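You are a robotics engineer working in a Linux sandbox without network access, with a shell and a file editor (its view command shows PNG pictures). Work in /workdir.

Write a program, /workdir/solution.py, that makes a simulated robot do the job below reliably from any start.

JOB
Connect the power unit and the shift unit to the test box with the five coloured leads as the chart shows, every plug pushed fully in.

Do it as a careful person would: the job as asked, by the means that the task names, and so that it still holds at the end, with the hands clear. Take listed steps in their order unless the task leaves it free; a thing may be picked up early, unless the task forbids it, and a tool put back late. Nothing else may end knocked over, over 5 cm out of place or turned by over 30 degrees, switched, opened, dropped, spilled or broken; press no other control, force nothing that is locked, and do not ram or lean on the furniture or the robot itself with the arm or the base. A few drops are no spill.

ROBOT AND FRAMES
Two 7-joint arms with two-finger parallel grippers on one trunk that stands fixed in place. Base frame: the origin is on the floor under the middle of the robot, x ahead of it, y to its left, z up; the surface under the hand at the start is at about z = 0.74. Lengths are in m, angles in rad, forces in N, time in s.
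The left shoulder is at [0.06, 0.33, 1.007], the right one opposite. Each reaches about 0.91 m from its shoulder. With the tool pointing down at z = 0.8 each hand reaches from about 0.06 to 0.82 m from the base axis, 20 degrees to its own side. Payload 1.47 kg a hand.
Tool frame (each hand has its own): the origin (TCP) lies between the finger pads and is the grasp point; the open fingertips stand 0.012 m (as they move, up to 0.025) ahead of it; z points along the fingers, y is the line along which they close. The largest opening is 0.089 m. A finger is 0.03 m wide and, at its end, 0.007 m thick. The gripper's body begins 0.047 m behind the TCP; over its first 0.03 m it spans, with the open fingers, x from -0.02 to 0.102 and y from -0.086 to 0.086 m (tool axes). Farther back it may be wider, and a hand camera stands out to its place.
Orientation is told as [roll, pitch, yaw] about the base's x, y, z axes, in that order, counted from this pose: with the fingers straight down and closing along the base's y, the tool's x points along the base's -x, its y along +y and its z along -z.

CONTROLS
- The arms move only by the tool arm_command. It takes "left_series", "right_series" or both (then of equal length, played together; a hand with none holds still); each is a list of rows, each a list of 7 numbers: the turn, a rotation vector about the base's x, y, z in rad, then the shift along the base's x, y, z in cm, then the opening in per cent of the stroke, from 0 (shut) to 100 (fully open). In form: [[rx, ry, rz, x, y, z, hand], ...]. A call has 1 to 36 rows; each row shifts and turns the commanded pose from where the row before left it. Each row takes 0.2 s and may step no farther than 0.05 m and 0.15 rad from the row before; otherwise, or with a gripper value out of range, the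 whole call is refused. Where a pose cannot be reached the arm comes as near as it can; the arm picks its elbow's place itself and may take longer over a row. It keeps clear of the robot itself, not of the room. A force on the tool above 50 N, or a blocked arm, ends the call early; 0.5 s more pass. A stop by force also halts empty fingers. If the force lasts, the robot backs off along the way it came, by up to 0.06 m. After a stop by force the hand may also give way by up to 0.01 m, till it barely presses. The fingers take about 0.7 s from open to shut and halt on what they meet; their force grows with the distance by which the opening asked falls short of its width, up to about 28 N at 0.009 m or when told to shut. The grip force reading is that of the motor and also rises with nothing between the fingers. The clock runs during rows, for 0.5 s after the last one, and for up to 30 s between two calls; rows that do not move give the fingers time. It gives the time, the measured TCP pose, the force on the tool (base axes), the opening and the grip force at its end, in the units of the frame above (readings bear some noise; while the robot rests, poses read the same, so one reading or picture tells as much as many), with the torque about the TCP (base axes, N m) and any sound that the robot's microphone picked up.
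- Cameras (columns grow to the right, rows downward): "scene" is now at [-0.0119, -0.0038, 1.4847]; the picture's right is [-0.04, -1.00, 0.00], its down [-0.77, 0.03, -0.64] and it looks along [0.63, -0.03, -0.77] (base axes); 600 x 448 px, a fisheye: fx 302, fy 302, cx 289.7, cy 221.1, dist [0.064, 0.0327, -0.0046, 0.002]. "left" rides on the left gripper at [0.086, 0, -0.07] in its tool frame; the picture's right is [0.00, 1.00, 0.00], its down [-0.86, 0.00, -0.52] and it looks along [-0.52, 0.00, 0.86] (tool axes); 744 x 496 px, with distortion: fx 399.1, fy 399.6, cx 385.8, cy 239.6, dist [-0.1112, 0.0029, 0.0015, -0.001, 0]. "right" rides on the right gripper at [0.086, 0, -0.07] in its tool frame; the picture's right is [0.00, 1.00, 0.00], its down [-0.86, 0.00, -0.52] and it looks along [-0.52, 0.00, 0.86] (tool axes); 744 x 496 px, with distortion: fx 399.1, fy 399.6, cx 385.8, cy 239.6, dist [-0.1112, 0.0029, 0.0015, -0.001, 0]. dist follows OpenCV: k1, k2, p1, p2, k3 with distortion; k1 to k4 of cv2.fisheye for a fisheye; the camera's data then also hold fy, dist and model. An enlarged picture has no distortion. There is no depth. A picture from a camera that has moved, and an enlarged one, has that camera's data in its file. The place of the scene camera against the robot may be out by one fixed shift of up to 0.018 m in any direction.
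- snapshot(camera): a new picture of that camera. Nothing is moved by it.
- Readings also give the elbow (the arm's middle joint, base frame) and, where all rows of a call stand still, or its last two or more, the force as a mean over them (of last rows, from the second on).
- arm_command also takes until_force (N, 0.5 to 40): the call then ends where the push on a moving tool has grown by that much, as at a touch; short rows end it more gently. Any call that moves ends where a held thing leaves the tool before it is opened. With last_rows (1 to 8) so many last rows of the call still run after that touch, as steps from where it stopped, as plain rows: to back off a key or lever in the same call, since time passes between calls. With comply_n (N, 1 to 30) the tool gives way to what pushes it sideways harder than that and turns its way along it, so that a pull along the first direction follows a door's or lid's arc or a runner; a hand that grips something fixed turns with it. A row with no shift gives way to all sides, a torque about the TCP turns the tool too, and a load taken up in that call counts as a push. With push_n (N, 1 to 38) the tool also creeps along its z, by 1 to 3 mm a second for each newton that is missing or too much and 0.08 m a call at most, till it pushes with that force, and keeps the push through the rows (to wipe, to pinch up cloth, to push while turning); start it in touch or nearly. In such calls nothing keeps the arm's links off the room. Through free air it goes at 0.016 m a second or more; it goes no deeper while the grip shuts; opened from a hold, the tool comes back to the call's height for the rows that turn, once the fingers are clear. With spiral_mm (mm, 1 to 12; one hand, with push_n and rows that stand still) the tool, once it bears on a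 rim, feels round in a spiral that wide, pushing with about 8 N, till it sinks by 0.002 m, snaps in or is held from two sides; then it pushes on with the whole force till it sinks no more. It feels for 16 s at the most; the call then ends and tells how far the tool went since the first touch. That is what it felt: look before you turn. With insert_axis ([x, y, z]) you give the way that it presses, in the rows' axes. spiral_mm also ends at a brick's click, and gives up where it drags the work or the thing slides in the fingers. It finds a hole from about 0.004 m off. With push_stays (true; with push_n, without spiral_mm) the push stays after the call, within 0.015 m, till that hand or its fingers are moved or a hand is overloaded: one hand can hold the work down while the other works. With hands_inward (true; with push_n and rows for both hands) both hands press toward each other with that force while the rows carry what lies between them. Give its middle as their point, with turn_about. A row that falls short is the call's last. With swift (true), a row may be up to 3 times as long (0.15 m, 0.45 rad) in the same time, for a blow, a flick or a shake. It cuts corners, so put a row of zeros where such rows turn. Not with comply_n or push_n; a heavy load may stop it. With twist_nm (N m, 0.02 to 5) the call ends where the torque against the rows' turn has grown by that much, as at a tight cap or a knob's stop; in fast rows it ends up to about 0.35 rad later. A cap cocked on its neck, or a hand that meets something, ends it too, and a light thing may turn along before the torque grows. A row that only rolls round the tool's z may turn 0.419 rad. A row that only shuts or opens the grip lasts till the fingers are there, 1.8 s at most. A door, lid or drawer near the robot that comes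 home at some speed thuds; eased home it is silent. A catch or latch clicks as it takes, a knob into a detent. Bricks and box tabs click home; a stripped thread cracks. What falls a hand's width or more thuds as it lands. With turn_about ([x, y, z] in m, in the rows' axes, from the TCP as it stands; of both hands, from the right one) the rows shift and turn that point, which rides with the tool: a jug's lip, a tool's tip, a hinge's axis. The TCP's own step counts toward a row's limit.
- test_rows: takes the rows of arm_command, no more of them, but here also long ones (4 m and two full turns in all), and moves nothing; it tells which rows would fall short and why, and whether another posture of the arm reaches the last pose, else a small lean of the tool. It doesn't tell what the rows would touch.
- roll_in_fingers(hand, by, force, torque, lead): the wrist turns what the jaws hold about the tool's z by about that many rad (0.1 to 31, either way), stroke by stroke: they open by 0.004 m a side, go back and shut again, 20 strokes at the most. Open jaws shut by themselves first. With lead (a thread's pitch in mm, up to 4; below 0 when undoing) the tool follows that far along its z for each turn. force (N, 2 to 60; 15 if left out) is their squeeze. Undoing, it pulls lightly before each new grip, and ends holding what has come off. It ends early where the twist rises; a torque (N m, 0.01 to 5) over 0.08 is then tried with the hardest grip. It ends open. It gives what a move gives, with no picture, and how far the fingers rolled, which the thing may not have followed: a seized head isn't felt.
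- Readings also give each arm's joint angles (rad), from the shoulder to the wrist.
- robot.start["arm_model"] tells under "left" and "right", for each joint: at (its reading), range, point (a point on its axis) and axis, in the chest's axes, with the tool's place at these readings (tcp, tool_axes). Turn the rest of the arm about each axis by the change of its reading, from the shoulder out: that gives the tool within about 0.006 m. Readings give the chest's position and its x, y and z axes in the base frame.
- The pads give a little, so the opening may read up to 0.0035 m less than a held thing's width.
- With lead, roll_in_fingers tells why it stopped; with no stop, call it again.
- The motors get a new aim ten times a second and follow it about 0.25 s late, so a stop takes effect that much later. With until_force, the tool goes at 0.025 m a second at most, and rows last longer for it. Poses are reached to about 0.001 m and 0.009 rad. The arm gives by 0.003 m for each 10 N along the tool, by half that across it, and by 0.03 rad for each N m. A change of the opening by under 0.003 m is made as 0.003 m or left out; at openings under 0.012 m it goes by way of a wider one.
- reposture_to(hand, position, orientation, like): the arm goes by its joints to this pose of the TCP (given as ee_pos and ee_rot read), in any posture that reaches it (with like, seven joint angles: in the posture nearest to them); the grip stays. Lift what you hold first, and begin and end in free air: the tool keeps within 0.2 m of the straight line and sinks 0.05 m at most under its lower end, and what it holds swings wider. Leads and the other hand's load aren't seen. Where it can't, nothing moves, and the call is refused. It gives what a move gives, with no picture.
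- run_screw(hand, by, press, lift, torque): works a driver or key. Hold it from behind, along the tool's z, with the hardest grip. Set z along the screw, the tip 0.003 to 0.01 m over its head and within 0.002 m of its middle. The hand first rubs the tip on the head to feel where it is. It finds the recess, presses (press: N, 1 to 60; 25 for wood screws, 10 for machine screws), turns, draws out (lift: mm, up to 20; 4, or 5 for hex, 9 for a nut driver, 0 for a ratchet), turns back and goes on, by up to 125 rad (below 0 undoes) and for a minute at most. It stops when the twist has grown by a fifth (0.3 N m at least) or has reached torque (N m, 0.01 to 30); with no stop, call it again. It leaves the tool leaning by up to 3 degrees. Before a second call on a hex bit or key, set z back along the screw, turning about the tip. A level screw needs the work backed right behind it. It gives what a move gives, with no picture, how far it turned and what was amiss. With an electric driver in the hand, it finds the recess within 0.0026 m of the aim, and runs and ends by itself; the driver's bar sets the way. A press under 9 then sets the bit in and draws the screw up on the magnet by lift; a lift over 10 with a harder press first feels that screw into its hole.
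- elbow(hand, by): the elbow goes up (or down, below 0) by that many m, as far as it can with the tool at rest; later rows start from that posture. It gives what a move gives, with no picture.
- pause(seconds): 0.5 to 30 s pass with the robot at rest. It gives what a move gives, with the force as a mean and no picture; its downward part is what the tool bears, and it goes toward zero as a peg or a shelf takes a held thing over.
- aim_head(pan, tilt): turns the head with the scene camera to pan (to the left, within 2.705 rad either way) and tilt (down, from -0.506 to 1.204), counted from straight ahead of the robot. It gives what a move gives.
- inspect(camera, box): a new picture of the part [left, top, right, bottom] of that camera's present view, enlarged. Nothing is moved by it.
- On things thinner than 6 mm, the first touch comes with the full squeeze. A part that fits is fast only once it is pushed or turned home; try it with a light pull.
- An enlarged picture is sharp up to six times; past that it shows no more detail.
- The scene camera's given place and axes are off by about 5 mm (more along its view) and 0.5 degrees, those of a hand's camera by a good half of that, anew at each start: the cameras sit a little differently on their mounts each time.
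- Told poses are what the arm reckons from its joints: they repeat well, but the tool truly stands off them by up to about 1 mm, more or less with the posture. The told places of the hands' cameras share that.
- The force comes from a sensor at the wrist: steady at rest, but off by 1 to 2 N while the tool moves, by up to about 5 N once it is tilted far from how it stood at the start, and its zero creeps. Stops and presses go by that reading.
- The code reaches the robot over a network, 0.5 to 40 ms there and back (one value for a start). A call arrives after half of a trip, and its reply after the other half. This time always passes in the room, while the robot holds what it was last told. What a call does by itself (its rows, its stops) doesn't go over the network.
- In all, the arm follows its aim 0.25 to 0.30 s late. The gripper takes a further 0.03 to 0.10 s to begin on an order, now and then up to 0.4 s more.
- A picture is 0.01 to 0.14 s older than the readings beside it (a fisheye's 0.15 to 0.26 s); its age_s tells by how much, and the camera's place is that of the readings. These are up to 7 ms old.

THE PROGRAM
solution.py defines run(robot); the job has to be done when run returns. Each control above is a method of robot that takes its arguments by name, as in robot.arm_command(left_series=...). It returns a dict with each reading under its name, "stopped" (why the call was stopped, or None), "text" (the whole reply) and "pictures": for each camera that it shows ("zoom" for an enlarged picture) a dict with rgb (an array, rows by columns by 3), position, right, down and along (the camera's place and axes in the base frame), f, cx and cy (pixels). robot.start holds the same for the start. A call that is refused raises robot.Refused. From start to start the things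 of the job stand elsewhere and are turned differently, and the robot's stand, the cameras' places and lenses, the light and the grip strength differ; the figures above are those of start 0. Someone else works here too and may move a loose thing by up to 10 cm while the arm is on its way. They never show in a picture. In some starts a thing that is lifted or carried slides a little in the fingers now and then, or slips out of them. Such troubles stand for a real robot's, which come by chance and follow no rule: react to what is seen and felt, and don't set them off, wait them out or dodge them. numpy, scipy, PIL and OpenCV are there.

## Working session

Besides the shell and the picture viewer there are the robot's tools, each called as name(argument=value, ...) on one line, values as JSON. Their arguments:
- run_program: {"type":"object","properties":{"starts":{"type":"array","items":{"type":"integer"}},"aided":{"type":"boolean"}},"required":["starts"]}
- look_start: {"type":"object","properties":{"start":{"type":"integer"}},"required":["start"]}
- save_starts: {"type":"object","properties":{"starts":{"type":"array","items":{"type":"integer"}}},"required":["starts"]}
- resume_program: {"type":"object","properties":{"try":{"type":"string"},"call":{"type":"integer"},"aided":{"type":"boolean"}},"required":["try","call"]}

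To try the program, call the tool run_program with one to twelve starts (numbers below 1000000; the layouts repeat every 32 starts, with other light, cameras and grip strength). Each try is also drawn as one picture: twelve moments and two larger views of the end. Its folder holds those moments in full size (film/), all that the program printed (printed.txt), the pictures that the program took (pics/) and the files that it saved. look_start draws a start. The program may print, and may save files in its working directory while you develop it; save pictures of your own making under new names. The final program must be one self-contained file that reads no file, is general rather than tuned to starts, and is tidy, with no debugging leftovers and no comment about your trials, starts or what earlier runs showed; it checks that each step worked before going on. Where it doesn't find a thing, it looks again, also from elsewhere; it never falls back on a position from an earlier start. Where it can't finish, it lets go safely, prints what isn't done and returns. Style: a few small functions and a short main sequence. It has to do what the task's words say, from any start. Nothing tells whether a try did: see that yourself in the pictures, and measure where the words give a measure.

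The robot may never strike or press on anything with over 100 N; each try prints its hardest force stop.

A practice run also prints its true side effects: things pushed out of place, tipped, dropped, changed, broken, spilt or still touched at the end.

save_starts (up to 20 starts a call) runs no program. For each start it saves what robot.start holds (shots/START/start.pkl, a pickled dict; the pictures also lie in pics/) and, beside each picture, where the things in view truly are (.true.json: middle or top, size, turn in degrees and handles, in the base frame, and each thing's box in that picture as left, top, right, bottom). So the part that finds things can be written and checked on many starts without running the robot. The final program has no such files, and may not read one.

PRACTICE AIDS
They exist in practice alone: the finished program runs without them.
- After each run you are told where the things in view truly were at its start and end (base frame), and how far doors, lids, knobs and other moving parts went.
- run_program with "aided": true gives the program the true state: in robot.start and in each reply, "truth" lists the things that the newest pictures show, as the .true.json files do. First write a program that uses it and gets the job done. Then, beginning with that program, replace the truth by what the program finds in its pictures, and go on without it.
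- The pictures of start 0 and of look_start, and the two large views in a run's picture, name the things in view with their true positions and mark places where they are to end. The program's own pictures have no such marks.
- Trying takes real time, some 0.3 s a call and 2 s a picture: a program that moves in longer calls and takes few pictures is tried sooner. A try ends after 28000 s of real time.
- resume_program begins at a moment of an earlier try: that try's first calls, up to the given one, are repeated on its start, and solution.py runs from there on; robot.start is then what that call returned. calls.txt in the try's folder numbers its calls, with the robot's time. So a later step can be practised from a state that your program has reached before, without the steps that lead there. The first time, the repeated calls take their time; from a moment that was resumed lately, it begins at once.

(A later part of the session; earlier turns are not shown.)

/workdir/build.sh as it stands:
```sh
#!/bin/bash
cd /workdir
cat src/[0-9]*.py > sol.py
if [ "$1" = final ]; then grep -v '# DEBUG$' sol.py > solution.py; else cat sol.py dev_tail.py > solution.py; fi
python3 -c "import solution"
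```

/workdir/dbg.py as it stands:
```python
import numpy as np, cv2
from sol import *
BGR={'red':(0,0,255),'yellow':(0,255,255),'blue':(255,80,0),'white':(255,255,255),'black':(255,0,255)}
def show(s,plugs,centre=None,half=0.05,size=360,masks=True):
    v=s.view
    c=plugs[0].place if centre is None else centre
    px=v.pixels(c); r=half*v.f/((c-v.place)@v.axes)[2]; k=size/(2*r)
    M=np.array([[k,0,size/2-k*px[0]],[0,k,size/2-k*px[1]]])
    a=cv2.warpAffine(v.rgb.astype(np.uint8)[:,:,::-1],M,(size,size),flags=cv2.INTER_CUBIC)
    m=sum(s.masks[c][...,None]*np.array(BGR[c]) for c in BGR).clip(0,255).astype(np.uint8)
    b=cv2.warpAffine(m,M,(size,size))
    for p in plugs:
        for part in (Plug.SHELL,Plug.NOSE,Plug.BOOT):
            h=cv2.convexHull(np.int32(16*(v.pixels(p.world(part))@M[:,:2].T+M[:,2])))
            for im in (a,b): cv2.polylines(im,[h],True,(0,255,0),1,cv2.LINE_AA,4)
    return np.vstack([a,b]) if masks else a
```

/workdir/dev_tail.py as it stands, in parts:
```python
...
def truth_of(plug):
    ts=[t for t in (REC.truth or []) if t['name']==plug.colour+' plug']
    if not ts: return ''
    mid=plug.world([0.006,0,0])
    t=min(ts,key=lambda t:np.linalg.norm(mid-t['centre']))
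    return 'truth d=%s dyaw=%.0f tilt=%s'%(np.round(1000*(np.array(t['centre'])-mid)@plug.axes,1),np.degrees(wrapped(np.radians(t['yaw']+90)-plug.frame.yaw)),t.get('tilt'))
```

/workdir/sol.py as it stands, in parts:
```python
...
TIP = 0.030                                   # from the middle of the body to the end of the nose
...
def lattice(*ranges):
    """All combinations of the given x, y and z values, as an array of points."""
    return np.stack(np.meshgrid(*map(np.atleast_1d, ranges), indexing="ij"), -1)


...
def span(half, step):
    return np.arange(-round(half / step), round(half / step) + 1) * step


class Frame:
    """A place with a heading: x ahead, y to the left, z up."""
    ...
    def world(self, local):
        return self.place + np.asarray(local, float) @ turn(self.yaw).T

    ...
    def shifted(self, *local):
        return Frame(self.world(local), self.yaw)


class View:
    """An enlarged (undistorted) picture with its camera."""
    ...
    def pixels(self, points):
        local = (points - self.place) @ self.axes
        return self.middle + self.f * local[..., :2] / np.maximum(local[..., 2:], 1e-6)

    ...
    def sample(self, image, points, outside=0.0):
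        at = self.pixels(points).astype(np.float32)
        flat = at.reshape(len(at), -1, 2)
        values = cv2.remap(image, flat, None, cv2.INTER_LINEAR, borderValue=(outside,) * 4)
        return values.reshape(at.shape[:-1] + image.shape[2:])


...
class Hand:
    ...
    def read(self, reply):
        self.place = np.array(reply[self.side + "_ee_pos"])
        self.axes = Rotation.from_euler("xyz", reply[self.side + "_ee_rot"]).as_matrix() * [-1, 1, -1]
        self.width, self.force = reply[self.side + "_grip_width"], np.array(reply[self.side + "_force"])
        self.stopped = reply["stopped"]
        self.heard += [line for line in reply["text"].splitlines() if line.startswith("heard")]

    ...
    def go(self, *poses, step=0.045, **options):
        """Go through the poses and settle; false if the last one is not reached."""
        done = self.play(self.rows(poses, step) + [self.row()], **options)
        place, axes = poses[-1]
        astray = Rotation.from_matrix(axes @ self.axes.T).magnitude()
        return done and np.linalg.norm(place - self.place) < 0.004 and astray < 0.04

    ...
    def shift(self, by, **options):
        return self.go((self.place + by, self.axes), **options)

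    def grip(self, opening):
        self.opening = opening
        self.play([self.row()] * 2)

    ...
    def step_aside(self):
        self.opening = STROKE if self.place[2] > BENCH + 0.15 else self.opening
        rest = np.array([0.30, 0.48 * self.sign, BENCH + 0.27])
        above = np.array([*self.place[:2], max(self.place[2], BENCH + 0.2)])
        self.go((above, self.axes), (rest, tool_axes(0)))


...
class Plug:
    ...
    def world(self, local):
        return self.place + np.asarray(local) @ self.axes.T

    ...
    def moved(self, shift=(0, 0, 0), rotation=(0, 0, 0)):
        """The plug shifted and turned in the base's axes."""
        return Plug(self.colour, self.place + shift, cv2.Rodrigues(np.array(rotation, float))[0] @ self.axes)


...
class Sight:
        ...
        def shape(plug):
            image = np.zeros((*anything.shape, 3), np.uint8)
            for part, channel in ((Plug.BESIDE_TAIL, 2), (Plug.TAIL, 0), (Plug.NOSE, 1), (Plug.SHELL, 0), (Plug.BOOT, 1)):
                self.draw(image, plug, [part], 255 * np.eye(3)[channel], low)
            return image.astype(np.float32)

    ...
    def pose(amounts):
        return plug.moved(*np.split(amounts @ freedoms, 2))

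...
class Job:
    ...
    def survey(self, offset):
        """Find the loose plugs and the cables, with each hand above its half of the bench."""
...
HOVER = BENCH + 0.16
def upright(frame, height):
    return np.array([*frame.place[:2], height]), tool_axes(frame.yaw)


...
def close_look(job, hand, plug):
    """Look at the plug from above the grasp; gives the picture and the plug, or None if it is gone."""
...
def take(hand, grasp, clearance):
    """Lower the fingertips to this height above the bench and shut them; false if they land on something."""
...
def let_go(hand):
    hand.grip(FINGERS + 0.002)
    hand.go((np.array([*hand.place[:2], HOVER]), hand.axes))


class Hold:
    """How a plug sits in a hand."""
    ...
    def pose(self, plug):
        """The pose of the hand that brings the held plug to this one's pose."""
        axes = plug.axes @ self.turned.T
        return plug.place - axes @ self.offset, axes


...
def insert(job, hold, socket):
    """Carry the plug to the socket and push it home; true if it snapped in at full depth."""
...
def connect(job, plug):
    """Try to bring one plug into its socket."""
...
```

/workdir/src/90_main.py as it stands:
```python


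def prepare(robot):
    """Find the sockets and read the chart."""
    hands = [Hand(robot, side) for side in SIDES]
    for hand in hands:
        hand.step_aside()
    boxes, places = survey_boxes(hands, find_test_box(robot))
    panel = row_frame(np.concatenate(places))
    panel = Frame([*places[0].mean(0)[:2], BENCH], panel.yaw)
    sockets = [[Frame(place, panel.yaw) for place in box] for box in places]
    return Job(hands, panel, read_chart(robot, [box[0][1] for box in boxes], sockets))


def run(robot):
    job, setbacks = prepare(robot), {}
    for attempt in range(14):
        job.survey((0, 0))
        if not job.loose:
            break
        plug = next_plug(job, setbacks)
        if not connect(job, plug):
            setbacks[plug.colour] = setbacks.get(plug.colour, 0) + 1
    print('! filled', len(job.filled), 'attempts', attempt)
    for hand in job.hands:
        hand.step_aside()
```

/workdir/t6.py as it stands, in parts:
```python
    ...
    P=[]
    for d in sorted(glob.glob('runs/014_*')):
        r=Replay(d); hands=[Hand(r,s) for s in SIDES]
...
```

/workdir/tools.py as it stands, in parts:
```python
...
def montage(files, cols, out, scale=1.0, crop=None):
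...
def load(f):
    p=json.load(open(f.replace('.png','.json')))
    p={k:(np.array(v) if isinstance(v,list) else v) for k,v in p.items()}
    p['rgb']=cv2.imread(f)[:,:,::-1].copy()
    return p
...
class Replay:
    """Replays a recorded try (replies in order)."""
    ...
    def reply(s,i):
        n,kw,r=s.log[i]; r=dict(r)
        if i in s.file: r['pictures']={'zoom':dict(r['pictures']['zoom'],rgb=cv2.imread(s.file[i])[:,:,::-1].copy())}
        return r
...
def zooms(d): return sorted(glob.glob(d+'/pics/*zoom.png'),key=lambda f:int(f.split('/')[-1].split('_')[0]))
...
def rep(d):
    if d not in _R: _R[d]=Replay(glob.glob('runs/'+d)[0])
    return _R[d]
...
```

```bash
cd /workdir && cat >> tools.py <<'EOF'
def ortho(d,n,y0=0.40,y1=-0.40,z=0.01):
    """overview pair that precedes call n"""
    from sol import View,Frame,lattice
    r=rep(d); ks=sorted(r.file)
    pairs=[(a,b) for a,b in zip(ks,ks[1:]) if b==a+1 and r.log[a][1]['camera']=='left' and r.log[b][1]['camera']=='right' and b<n]
    vs=[View(r.reply(i)['pictures']['zoom']) for i in pairs[-1]]
    f=[View(r.reply(i)['pictures']['zoom']) for i in pairs[0]]
    mid=(f[0].place+f[1].place)/2; panel=Frame([mid[0]+0.12,mid[1],0.74],0); H=[]
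    for v,ys in zip(vs,(np.arange(y0,0,-0.001),np.arange(0,y1,-0.001))):
        H.append(v.sample(v.rgb,panel.world(lattice(np.arange(0.02,-0.28,-0.001),ys,z)[:,:,0])))
    im=np.hstack(H).astype(np.uint8)[:,:,::-1].copy(); cv2.putText(im,'%s %d'%(d,n),(5,295),0,.6,(0,0,255),2); return im
EOF
python3 -c "
from tools import *
L=[('014_start11',999),('014_start13',999),('014_start19',999),('014_start5',999),('014_start3',999),('014_start8',999)]
montage([ortho(*l) for l in L],2,'view/a.png',0.95)
import pickle
P=pickle.load(open('peeks.pkl','rb'))
d,n,note,v,plug,dt,tilt=[p for p in P if p[0]=='start11' and p[1]==134][0]
im=v.rgb[::-1,::-1,::-1].copy(); im=np.clip(im*2.0,0,255).astype(np.uint8)
H,W=im.shape[:2]
for z in np.arange(0,0.071,0.01):
  for y in np.arange(-0.05,0.051,0.01):
    p=v.pixels(plug.world([-0.005-0.015,y,z-0.005])); cv2.circle(im,(int(W-1-p[0]),int(H-1-p[1])),2,(0,255,255),-1)
cv2.imwrite('view/b.png',im)
"
```

```text
(no output)
```

View /workdir/view/a.png

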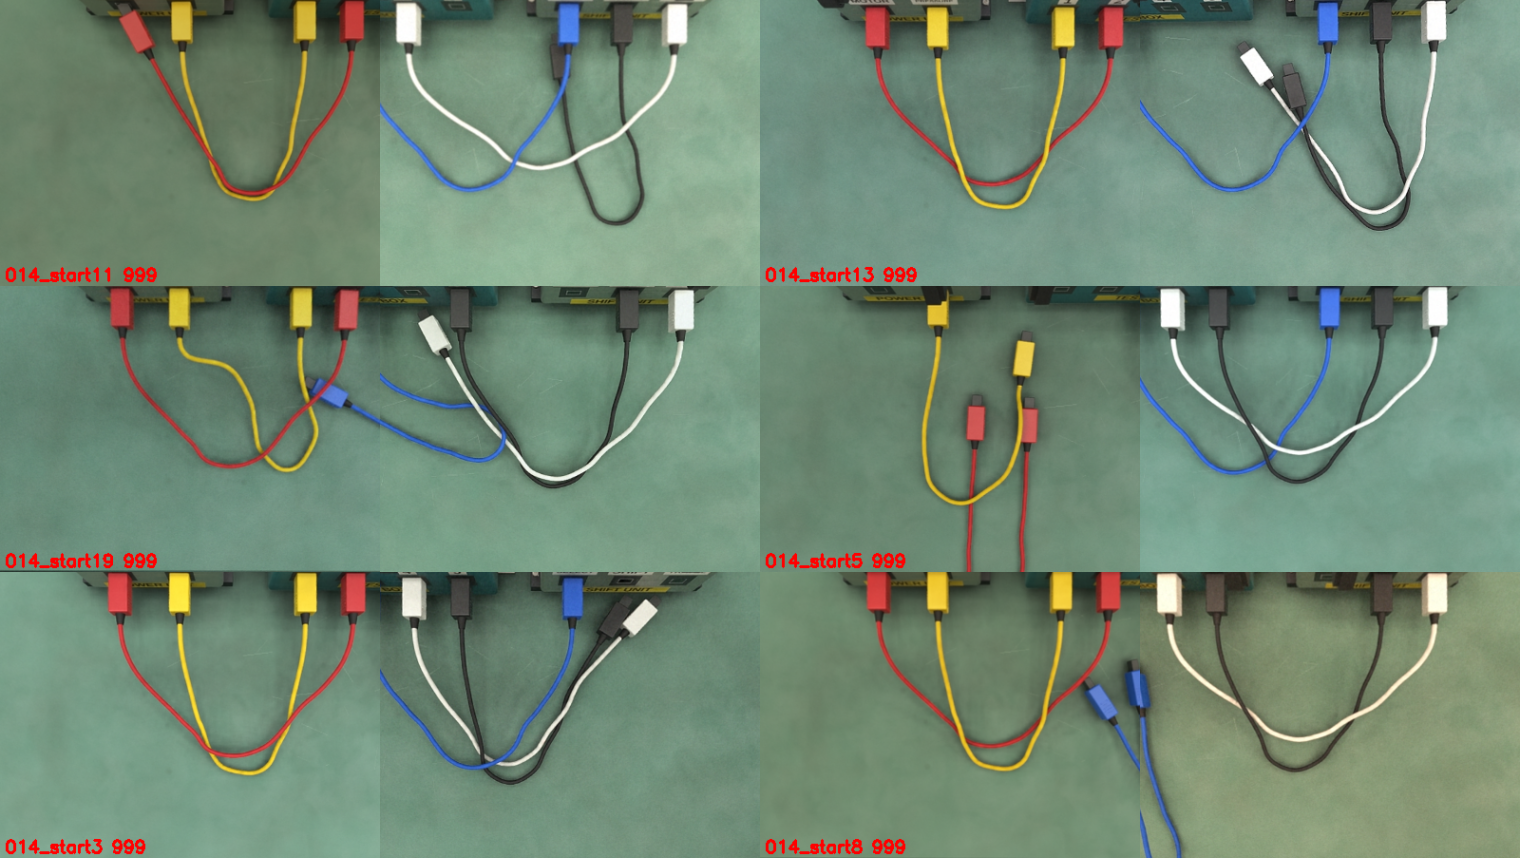

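View /workdir/view/b.png

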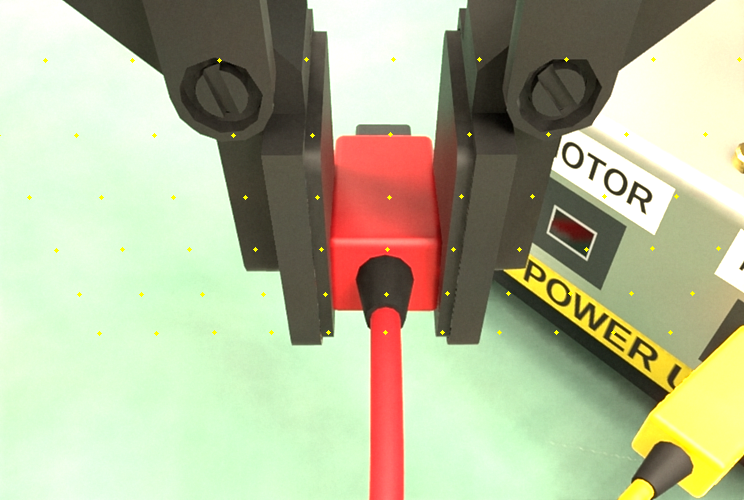

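```bash
cd /workdir && grep -n -B1 -A8 "177$" runs/014_start7/log.txt | cut -c1-100 | grep -v loose; sed -n '186,192p' runs/014_start7/calls.txt | cut -c1-150; python3 - <<'EOF'
from tools import *
r=rep('014_start7')
for i in range(186,190):
    n,kw,q=r.log[i]
    if 'push_n' in kw: print(i+1,[l for l in q['text'].splitlines() if 'went' in l or 'stopped' in l or l.startswith('right_ee') or l.startswith('left_ee')], r.log[i-1][2]['left_ee_pos'],r.log[i-1][2]['left_ee_rot'],q['left_ee_pos'],q['left_ee_rot'])
import glob
for d in glob.glob('runs/014_*'):
    r=Replay(d); T=[]
    for i,(n,kw,q) in enumerate(r.log):
        if 'push_n' in kw:
            s='left' if 'left_series' in kw else 'right'
            T.append('%.0fs/%.0f'%(q['time']-r.log[i-1][2]['time'],1000*np.linalg.norm(np.array(q[s+'_ee_rot'])-r.log[i-1][2][s+'_ee_rot'])))
    print(d,*T)
EOF
cat >> dev_tail.py <<'EOF'
def restore(robot,d):
    import sys; sys.path.insert(0,'/workdir')
    from tools import Replay
    job=prepare(Replay('/workdir/runs/'+d))
    for h in job.hands: h.robot=robot; h.read(robot.start); h.opening=h.width if h.width>0.025 else 0
    return job
EOF
cp src/90_main.py main_keep.txt; cat >> src/90_main.py <<'EOF'

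def run(robot):
    job=restore(robot,'014_start8')
    job.open={c:(s if c=='blue' else []) for c,s in job.open.items()}
    for k in range(4):
        job.survey((0,0))
        plug=sorted(job.loose,key=lambda p:p.place[1])[k%2]
        hand=job.hands[1-k%2]; job.hands[k%2].step_aside()
        sight,plug=close_look(job,hand,plug)
        take(hand,plug.frame.shifted(-0.005,0,0),0.006)
        print('!',k,hand.width,truth_of(plug))
        if hand.width<0.016:
            hold=Hold(hand,plug)
            hand.shift([0,0,0.02])
            p=hold.plug(); sgn=-hand.sign
            hand.go(hold.pose(p.moved(rotation=sgn*0.85*p.axes[:,0])))
            hand.shift([0,0,-0.03],until_force=3)
            print('! down',hold.plug().place[2],hand.force)
            hand.shift([0,0,0.003])
            hand.grip(0.021)
            hand.shift(-0.04*hand.axes[:,2],step=0.01)
            hand.go(upright(plug.frame,HOVER))
        else: let_go(hand)
        close_look(job,hand,plug)
        print('!',[(t['centre'],t['yaw'],t.get('foot_top_z')) for t in REC.truth if t['name']=='blue plug'])
EOF
./build.sh
```

```text
123-   effort (0.34085155336826245, 2)
124:PLUG red left [-0.1029  0.2257] -> 0.04469545597435904 177
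125-   close [0.4858 0.4428] -0.4 0.85 truth d=[-0.4  0.5  0. ] dyaw=0 tilt=88
126-   grasp (8.0, -0.013, 0.002)
127-   down 0.0019000000000000336 None
128-   width 0.018
129-   peek taken 183 0.018 truth d=[ 0.  -1.4  0. ] dyaw=0 tilt=88 ['heard: snap']
130-   peek lifted 185 0.018 truth d=[ 0.2 -0.7  0.7] dyaw=0 tilt=88 ['heard: snap']
131-   peek front 187 0.018 truth d=[-0.5 -0.1  0.5] dyaw=-0 tilt=88 ['heard: snap']
132-   pushed [-2.5839  0.7453  0.8897] [] stopped in row 2 (left hand): it sank and bears again, or
186 255.5 s arm_command
187 255.6 s inspect
188 256.5 s arm_command
189 259.7 s arm_command
190 260.9 s arm_command
191 262.2 s arm_command
192 263.8 s arm_command
189 ['left_ee_pos: [0.4406, 0.0457, 0.803]', 'left_ee_rot: [0.0, 0.018, -0.003]', 'right_ee_pos: [0.3004, -0.4802, 1.0104]', 'right_ee_rot: [-0.002, 0.002, -0.006]', 'the left tool went since the first touch: [0.0073, 0.0009, 0.0007]', 'stopped in row 2 (left hand): it sank and bears again, or is held from two sides; the commanded pose is now the measured one'] [0.4289, 0.0448, 0.802] [-0.002, 0.0, 0.004] [0.4406, 0.0457, 0.803] [0.0, 0.018, -0.003]
runs/014_start3 4s/20 3s/27 13s/44 4s/24 3s/24 3s/23 4s/16 4s/24 4s/27
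runs/014_start5 4s/20 4s/24 3s/21 4s/18 4s/21 4s/19 3s/22 3s/23
runs/014_start1 3s/21 7s/17 3s/22 3s/22 17s/23 6s/12 4s/22 3s/23 4s/25 3s/22
runs/014_start8 4s/30 3s/21 3s/20 3s/23 3s/28 4s/28 4s/21 3s/21
runs/014_start13 4s/31 4s/26 3s/18 3s/24 3s/22 4s/31 4s/22 3s/21
runs/014_start19 3s/19 4s/14 3s/21 4s/21 3s/23 3s/19 3s/21 4s/22
runs/014_start7 11s/18 4s/21 4s/26 3s/23 4s/22 3s/25 3s/29 3s/19 3s/25 3s/23
runs/014_start11 3s/19 4s/24 3s/23 3s/21 9s/26 8s/17 3s/26 3s/22 4s/20
```

resume_program(try="014_start8", call=154, aided=true)

```text
start 8: the program ran to its end; ended at 294 s after 61 calls; force stops 0; side effects: none; picture: runs/015_start8/film.png
truly, at the start (base frame, m): red lead middle [0.312, 0.219, 0.743]; red plug middle [0.402, 0.304, 0.747], turned -60.0 degrees; red plug middle [0.43, 0.255, 0.747], turned -60.0 degrees; yellow lead middle [0.258, 0.082, 0.743]; yellow plug middle [0.363, 0.146, 0.747], turned -72.0 degrees; yellow plug middle [0.38, 0.093, 0.747], turned -72.0 degrees; blue lead middle [0.26, -0.028, 0.761]; blue plug middle [0.378, -0.008, 0.749], turned -65.0 degrees; blue plug middle [0.358, 0.043, 0.75], turned -143.0 degrees; white lead middle [0.303, -0.047, 0.743]; white plug middle [0.401, -0.122, 0.747], turned -112.0 degrees; white plug middle [0.424, -0.07, 0.747], turned -115.0 degrees; black lead middle [0.248, -0.231, 0.743]; black plug middle [0.365, -0.269, 0.747], turned -95.0 degrees; black plug middle [0.37, -0.213, 0.747], turned -95.0 degrees
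truly, at the end (base frame, m): red lead middle [0.312, 0.219, 0.743]; red plug middle [0.402, 0.304, 0.747], turned -60.0 degrees; red plug middle [0.43, 0.255, 0.747], turned -60.0 degrees; yellow lead middle [0.347, 0.149, 0.764]; yellow plug middle [0.463, 0.207, 0.782], turned -90.0 degrees; yellow plug middle [0.463, 0.09, 0.782], turned -90.0 degrees; blue lead middle [0.259, -0.029, 0.746]; blue plug middle [0.375, -0.01, 0.748], turned 93.0 degrees; blue plug middle [0.361, 0.032, 0.747], turned 123.0 degrees; white lead middle [0.365, -0.171, 0.767]; white plug middle [0.463, -0.295, 0.782], turned -90.0 degrees; white plug middle [0.463, -0.045, 0.782], turned -89.0 degrees; black lead middle [0.35, -0.17, 0.763]; black plug middle [0.463, -0.245, 0.782], turned -90.0 degrees; black plug middle [0.463, -0.09, 0.782], turned -89.0 degrees
aw=42 tilt=91
! down 0.7510153737632672 [ 0.8 -1.2  1.4]
! [([0.375, -0.007, 0.748], 98.0, [0.74, 0.756]), ([0.362, 0.031, 0.747], 123.0, [0.74, 0.754])]
! 1 0.0181 truth d=[-0.7 -0.3  0. ] dyaw=180 tilt=90
! [([0.375, -0.011, 0.748], 94.0, [0.74, 0.756]), ([0.361, 0.031, 0.747], 123.0, [0.74, 0.754])]
! 2 0.0181 truth d=[ 0.4 -0.8  1. ] dyaw=-180 tilt=92
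! [([0.375, -0.01, 0.748], 94.0, [0.74, 0.756]), ([0.362, 0.031, 0.747], 123.0, [0.74, 0.754])]
! 3 0.0181 truth d=[0.5 0.3 0. ] dyaw=179 tilt=90
! [([0.375, -0.01, 0.748], 93.0, [0.74, 0.756]), ([0.361, 0.032, 0.747], 123.0, [0.74, 0.754])]
```

```bash
cd /workdir && cp main_keep.txt src/90_main.py && cat >> src/90_main.py <<'EOF'

def run(robot):
    job=restore(robot,'014_start8')
    job.open={c:(s if c=='blue' else []) for c,s in job.open.items()}
    for k in range(3):
        job.survey((0,0))
        plug=sorted(job.loose,key=lambda p:p.place[1])[0]
        if k: print('!',connect(job,plug)); continue
        hand=job.hands[1-k%2]; job.hands[k%2].step_aside()
        sight,plug=close_look(job,hand,plug)
        take(hand,plug.frame.shifted(-0.005,0,0),0.006)
        if hand.width<0.016:
            hold=Hold(hand,plug)
            hand.shift([0,0,0.02])
            p=hold.plug(); sgn=-hand.sign
            hand.go(hold.pose(p.moved(rotation=sgn*0.85*p.axes[:,0])))
            hand.shift([0,0,-0.03],until_force=3)
            hand.shift([0,0,0.003])
            hand.grip(0.021)
            hand.shift(-0.04*hand.axes[:,2],step=0.01)
            hand.go(upright(plug.frame,HOVER))
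EOF
./build.sh
```

```text
(no output)
```

resume_program(try="014_start8", call=154, aided=true)

```text
start 8: the program ran to its end; ended at 256 s after 31 calls; force stops 0; side effects: none; picture: runs/016_start8/film.png
truly, at the start (base frame, m): red lead middle [0.312, 0.219, 0.743]; red plug middle [0.402, 0.304, 0.747], turned -60.0 degrees; red plug middle [0.43, 0.255, 0.747], turned -60.0 degrees; yellow lead middle [0.258, 0.082, 0.743]; yellow plug middle [0.363, 0.146, 0.747], turned -72.0 degrees; yellow plug middle [0.38, 0.093, 0.747], turned -72.0 degrees; blue lead middle [0.26, -0.028, 0.761]; blue plug middle [0.378, -0.008, 0.749], turned -65.0 degrees; blue plug middle [0.358, 0.043, 0.75], turned -143.0 degrees; white lead middle [0.303, -0.047, 0.743]; white plug middle [0.401, -0.122, 0.747], turned -112.0 degrees; white plug middle [0.424, -0.07, 0.747], turned -115.0 degrees; black lead middle [0.248, -0.231, 0.743]; black plug middle [0.365, -0.269, 0.747], turned -95.0 degrees; black plug middle [0.37, -0.213, 0.747], turned -95.0 degrees
truly, at the end (base frame, m): red lead middle [0.312, 0.219, 0.743]; red plug middle [0.402, 0.304, 0.747], turned -60.0 degrees; red plug middle [0.43, 0.255, 0.747], turned -60.0 degrees; yellow lead middle [0.347, 0.149, 0.764]; yellow plug middle [0.463, 0.207, 0.782], turned -90.0 degrees; yellow plug middle [0.463, 0.09, 0.782], turned -90.0 degrees; blue lead middle [0.26, -0.03, 0.746]; blue plug middle [0.375, -0.007, 0.748], turned 98.0 degrees; blue plug middle [0.363, 0.031, 0.747], turned 123.0 degrees; white lead middle [0.365, -0.171, 0.767]; white plug middle [0.463, -0.295, 0.782], turned -90.0 degrees; white plug middle [0.463, -0.045, 0.782], turned -89.0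 degrees; black lead middle [0.35, -0.17, 0.762]; black plug middle [0.463, -0.245, 0.782], turned -90.0 degrees; black plug middle [0.463, -0.09, 0.782], turned -89.0 degrees
! False
! False
```

```bash
cd /workdir && cut -c1-150 runs/016_start8/log.txt | tail -14; python3 -c "
from tools import *
z=zooms('runs/016_start8'); print(len(z))
montage([cv2.imread(f)[::-1,::-1] for f in (z[-7],z[-1])],2,'view/a.png')"
```

```text
   width 0.0141
   loose blue [-0.1059 -0.0085] 7 0.82
   loose blue [-0.1177  0.0259] 33 0.79
PLUG blue right [-0.1059 -0.0085] -> -0.19468002274405394 22
   close [0.1643 0.8854] 0.6 0.89 truth d=[ 0.2 -1.6  1. ] dyaw=-180 tilt=93
   grasp None
! False
   loose blue [-0.1056 -0.0088] 7 0.82
   loose blue [-0.1174  0.0258] 34 0.79
PLUG blue right [-0.1056 -0.0088] -> -0.19468002274405394 29
   close [-0.1607  1.5295] 1.0 0.89 truth d=[ 0.3 -1.9  1. ] dyaw=-180 tilt=93
   grasp None
! False
cpu 2.4247514370000003
9
```

View /workdir/view/a.png

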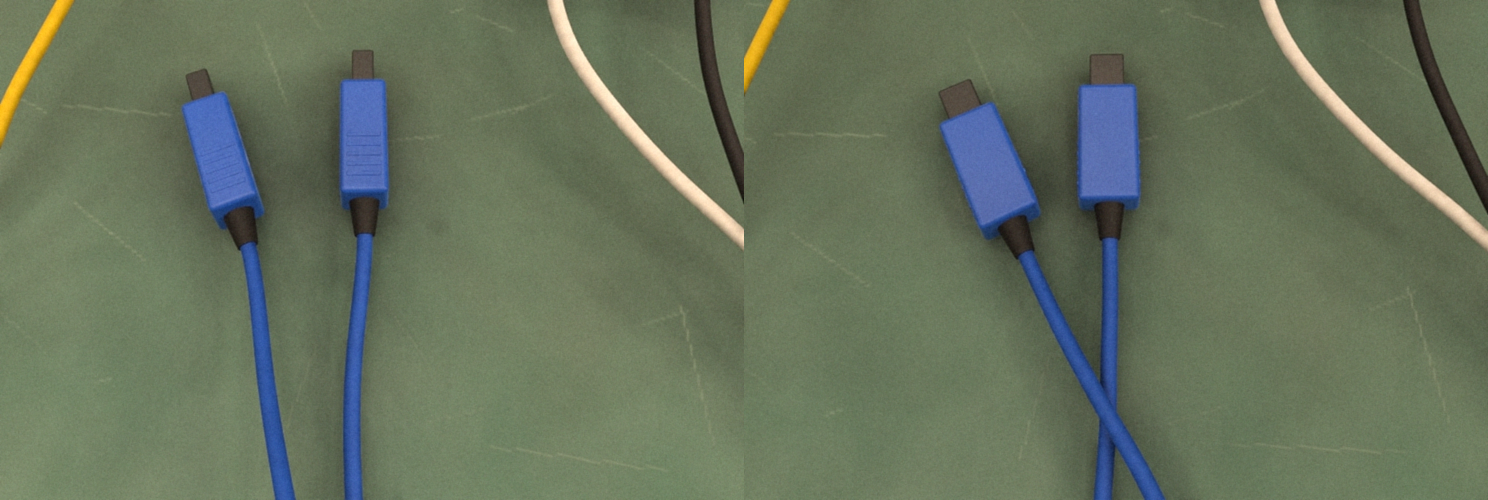

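```bash
cd /workdir && cp main_keep.txt src/90_main.py && cat > t7.py <<'EOF'
import pickle,re,glob,sys,time
from tools import *
from dbg import *
np.set_printoptions(precision=1,suppress=True,linewidth=200)
P=pickle.load(open('peeks.pkl','rb'))
def tilt_of(view,plug):
    logs=np.log(cv2.GaussianBlur(view.rgb,(0,0),2)+8)
    slope=np.abs(cv2.Sobel(cv2.blur(logs,(9,1)),cv2.CV_32F,0,1)).max(2)
    slope=np.minimum(slope,CAP)**0.5
    sides=[-0.0075,-0.0068,0.0068,0.0075]; mid=[-0.003,-0.001,0.001,0.003]
    edges=np.vstack([lattice(x,ys,z).reshape(-1,3) for x,ys,z in ((TIP,mid,0.0036),(0.0177,sides,0.0067),(0.0177,mid,0.0067),(-0.0177,mid,0.0067),(-0.0177,sides,-0.0067))])
    across=plug.axes[:,1]; up=np.cross(plug.place-view.place,across); up/=np.linalg.norm(up)
    pitches=span(0.45,0.02); shifts=span(0.008,0.0003)
    pts=np.array([plug.moved(rotation=p*across).world(edges) for p in pitches])[:,None]+shifts[:,None,None]*up
    S=view.sample(slope,pts).mean(2)
    i,j=np.unravel_index(S.argmax(),S.shape)
    near=S[abs(pitches)<0.07][:,abs(shifts)<0.003].max()
    return np.degrees(pitches[i]),1000*shifts[j],near/S.max(),S.max()
CAP=float(sys.argv[1])
R={}
for d,n,note,v,plug,dt,tilt in P:
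    v.rgb=v.rgb.astype(np.float32)
    t,sh,ratio,s=tilt_of(v,plug)
    if abs(tilt)>4 or ratio<0.95: print(d,n,note,plug.colour,'true',dt[[0,2]],tilt,'fit',round(-t),round(sh,1),round(ratio,2),round(s,2))
    else: R.setdefault((plug.colour),[]).append([-t-tilt,sh,100*s])
for k,a in sorted(R.items()): print(k,np.median(a,0),np.std(a,0),np.min(a,0),np.max(a,0))
EOF
python3 t7.py 0.25
```

```text
start1 128 lifted black true [-1.4 -5. ] -21 fit -23 -1.8 0.81 0.5
start1 130 front black true [-1.5 -4.4] -21 fit -22 -2.4 0.99 0.5
start11 132 taken red true [-2.5  2. ] -12 fit -9 1.8 0.81 0.5
start11 134 lifted red true [-2.   2.7] -12 fit -10 1.8 0.67 0.5
start11 136 front red true [-2.6  1.6] -12 fit -11 2.1 0.96 0.5
start3 90 lifted white true [ 2.6 -6.2] 14 fit 13 -4.8 0.89 0.43
start3 92 front white true [ 2.2 -5.8] 13 fit 21 -1.5 0.85 0.44
black [-1.1  0.9 49.9] [1.2 0.7 0.8] [-3.4 -0.9 47. ] [ 1.1  2.4 50. ]
blue [ 0.   0.3 50. ] [1.3 0.6 0. ] [-2.3 -0.9 50. ] [ 2.3  1.5 50. ]
red [ 0.   0.3 50. ] [1.4 0.5 0. ] [-2.3 -0.9 49.9] [ 3.4  1.2 50. ]
white [-1.1  0.3 49.3] [4.2 0.9 0.9] [-23.9  -0.6  46.2] [ 3.4  5.1 50. ]
yellow [ 1.1  0.3 50. ] [1.5 0.8 0.5] [-2.3 -1.5 47. ] [ 3.4  1.5 50. ]
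```

```bash
cd /workdir && python3 t7.py 0.6; python3 t7.py 1.2 | tail -12
```

```text
start1 128 lifted black true [-1.4 -5. ] -21 fit -11 0.3 0.75 0.68
start1 130 front black true [-1.5 -4.4] -21 fit -2 0.9 1.0 0.71
start11 132 taken red true [-2.5  2. ] -12 fit -10 2.1 0.73 0.75
start11 134 lifted red true [-2.   2.7] -12 fit -10 1.8 0.62 0.76
start11 136 front red true [-2.6  1.6] -12 fit -11 2.1 0.95 0.7
start3 90 lifted white true [ 2.6 -6.2] 14 fit 11 -4.5 0.82 0.61
start3 92 front white true [ 2.2 -5.8] 13 fit 24 -1.8 0.82 0.62
black [-2.3  0.9 70.4] [1.3 0.7 3.9] [-3.4 -0.6 59. ] [ 3.4  2.7 74.7]
blue [-1.1  0.3 76.9] [1.2 0.6 0.7] [-2.3 -0.3 74.8] [ 2.3  1.8 77.5]
red [-1.1  0.6 76.4] [1.4 0.4 1.4] [-2.3 -0.6 72.3] [ 2.3  1.5 77.5]
white [-1.1  0.6 68.8] [5.5 1.4 3.8] [-24.1  -0.6  58.5] [ 5.7  6.9 73.6]
yellow [-1.1  0.6 77.4] [1.6 0.7 1.7] [-2.3 -0.9 68.9] [ 2.3  1.5 77.5]
start11 136 front red true [-2.6  1.6] -12 fit -10 1.8 0.92 0.82
start11 153 lifted white true [-1.2  0.3] -3 fit -25 6.9 0.93 0.77
start19 109 lifted white true [1.  0.3] 0 fit -24 5.7 0.9 0.78
start3 90 lifted white true [ 2.6 -6.2] 14 fit -24 2.7 0.81 0.74
start3 92 front white true [ 2.2 -5.8] 13 fit -25 3.6 0.79 0.77
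start5 147 lifted white true [-0.6  0.3] 0 fit -24 5.4 0.92 0.82
start8 147 lifted white true [ 2.  -0.3] 0 fit -24 7.2 0.92 0.8
black [-2.3  0.9 82. ] [1.9 0.7 6. ] [-3.4 -0.3 69.8] [ 5.7  2.7 95.1]
blue [-1.3  0.3 93.7] [1.3 0.6 4.3] [-3.  -0.3 86.2] [  2.3   1.8 103.3]
red [-1.1  0.6 92.8] [1.2 0.5 4.9] [-3.3 -0.9 82.3] [  1.1   1.5 100.5]
white [-1.1  0.3 86.8] [8.1 1.8 5.6] [-24.1  -1.2  71. ] [ 6.4  6.  95.7]
yellow [ -1.1   0.6 100.5] [1.4 0.6 3.9] [-2.3 -0.6 91.5] [  2.3   1.5 106.7]
```

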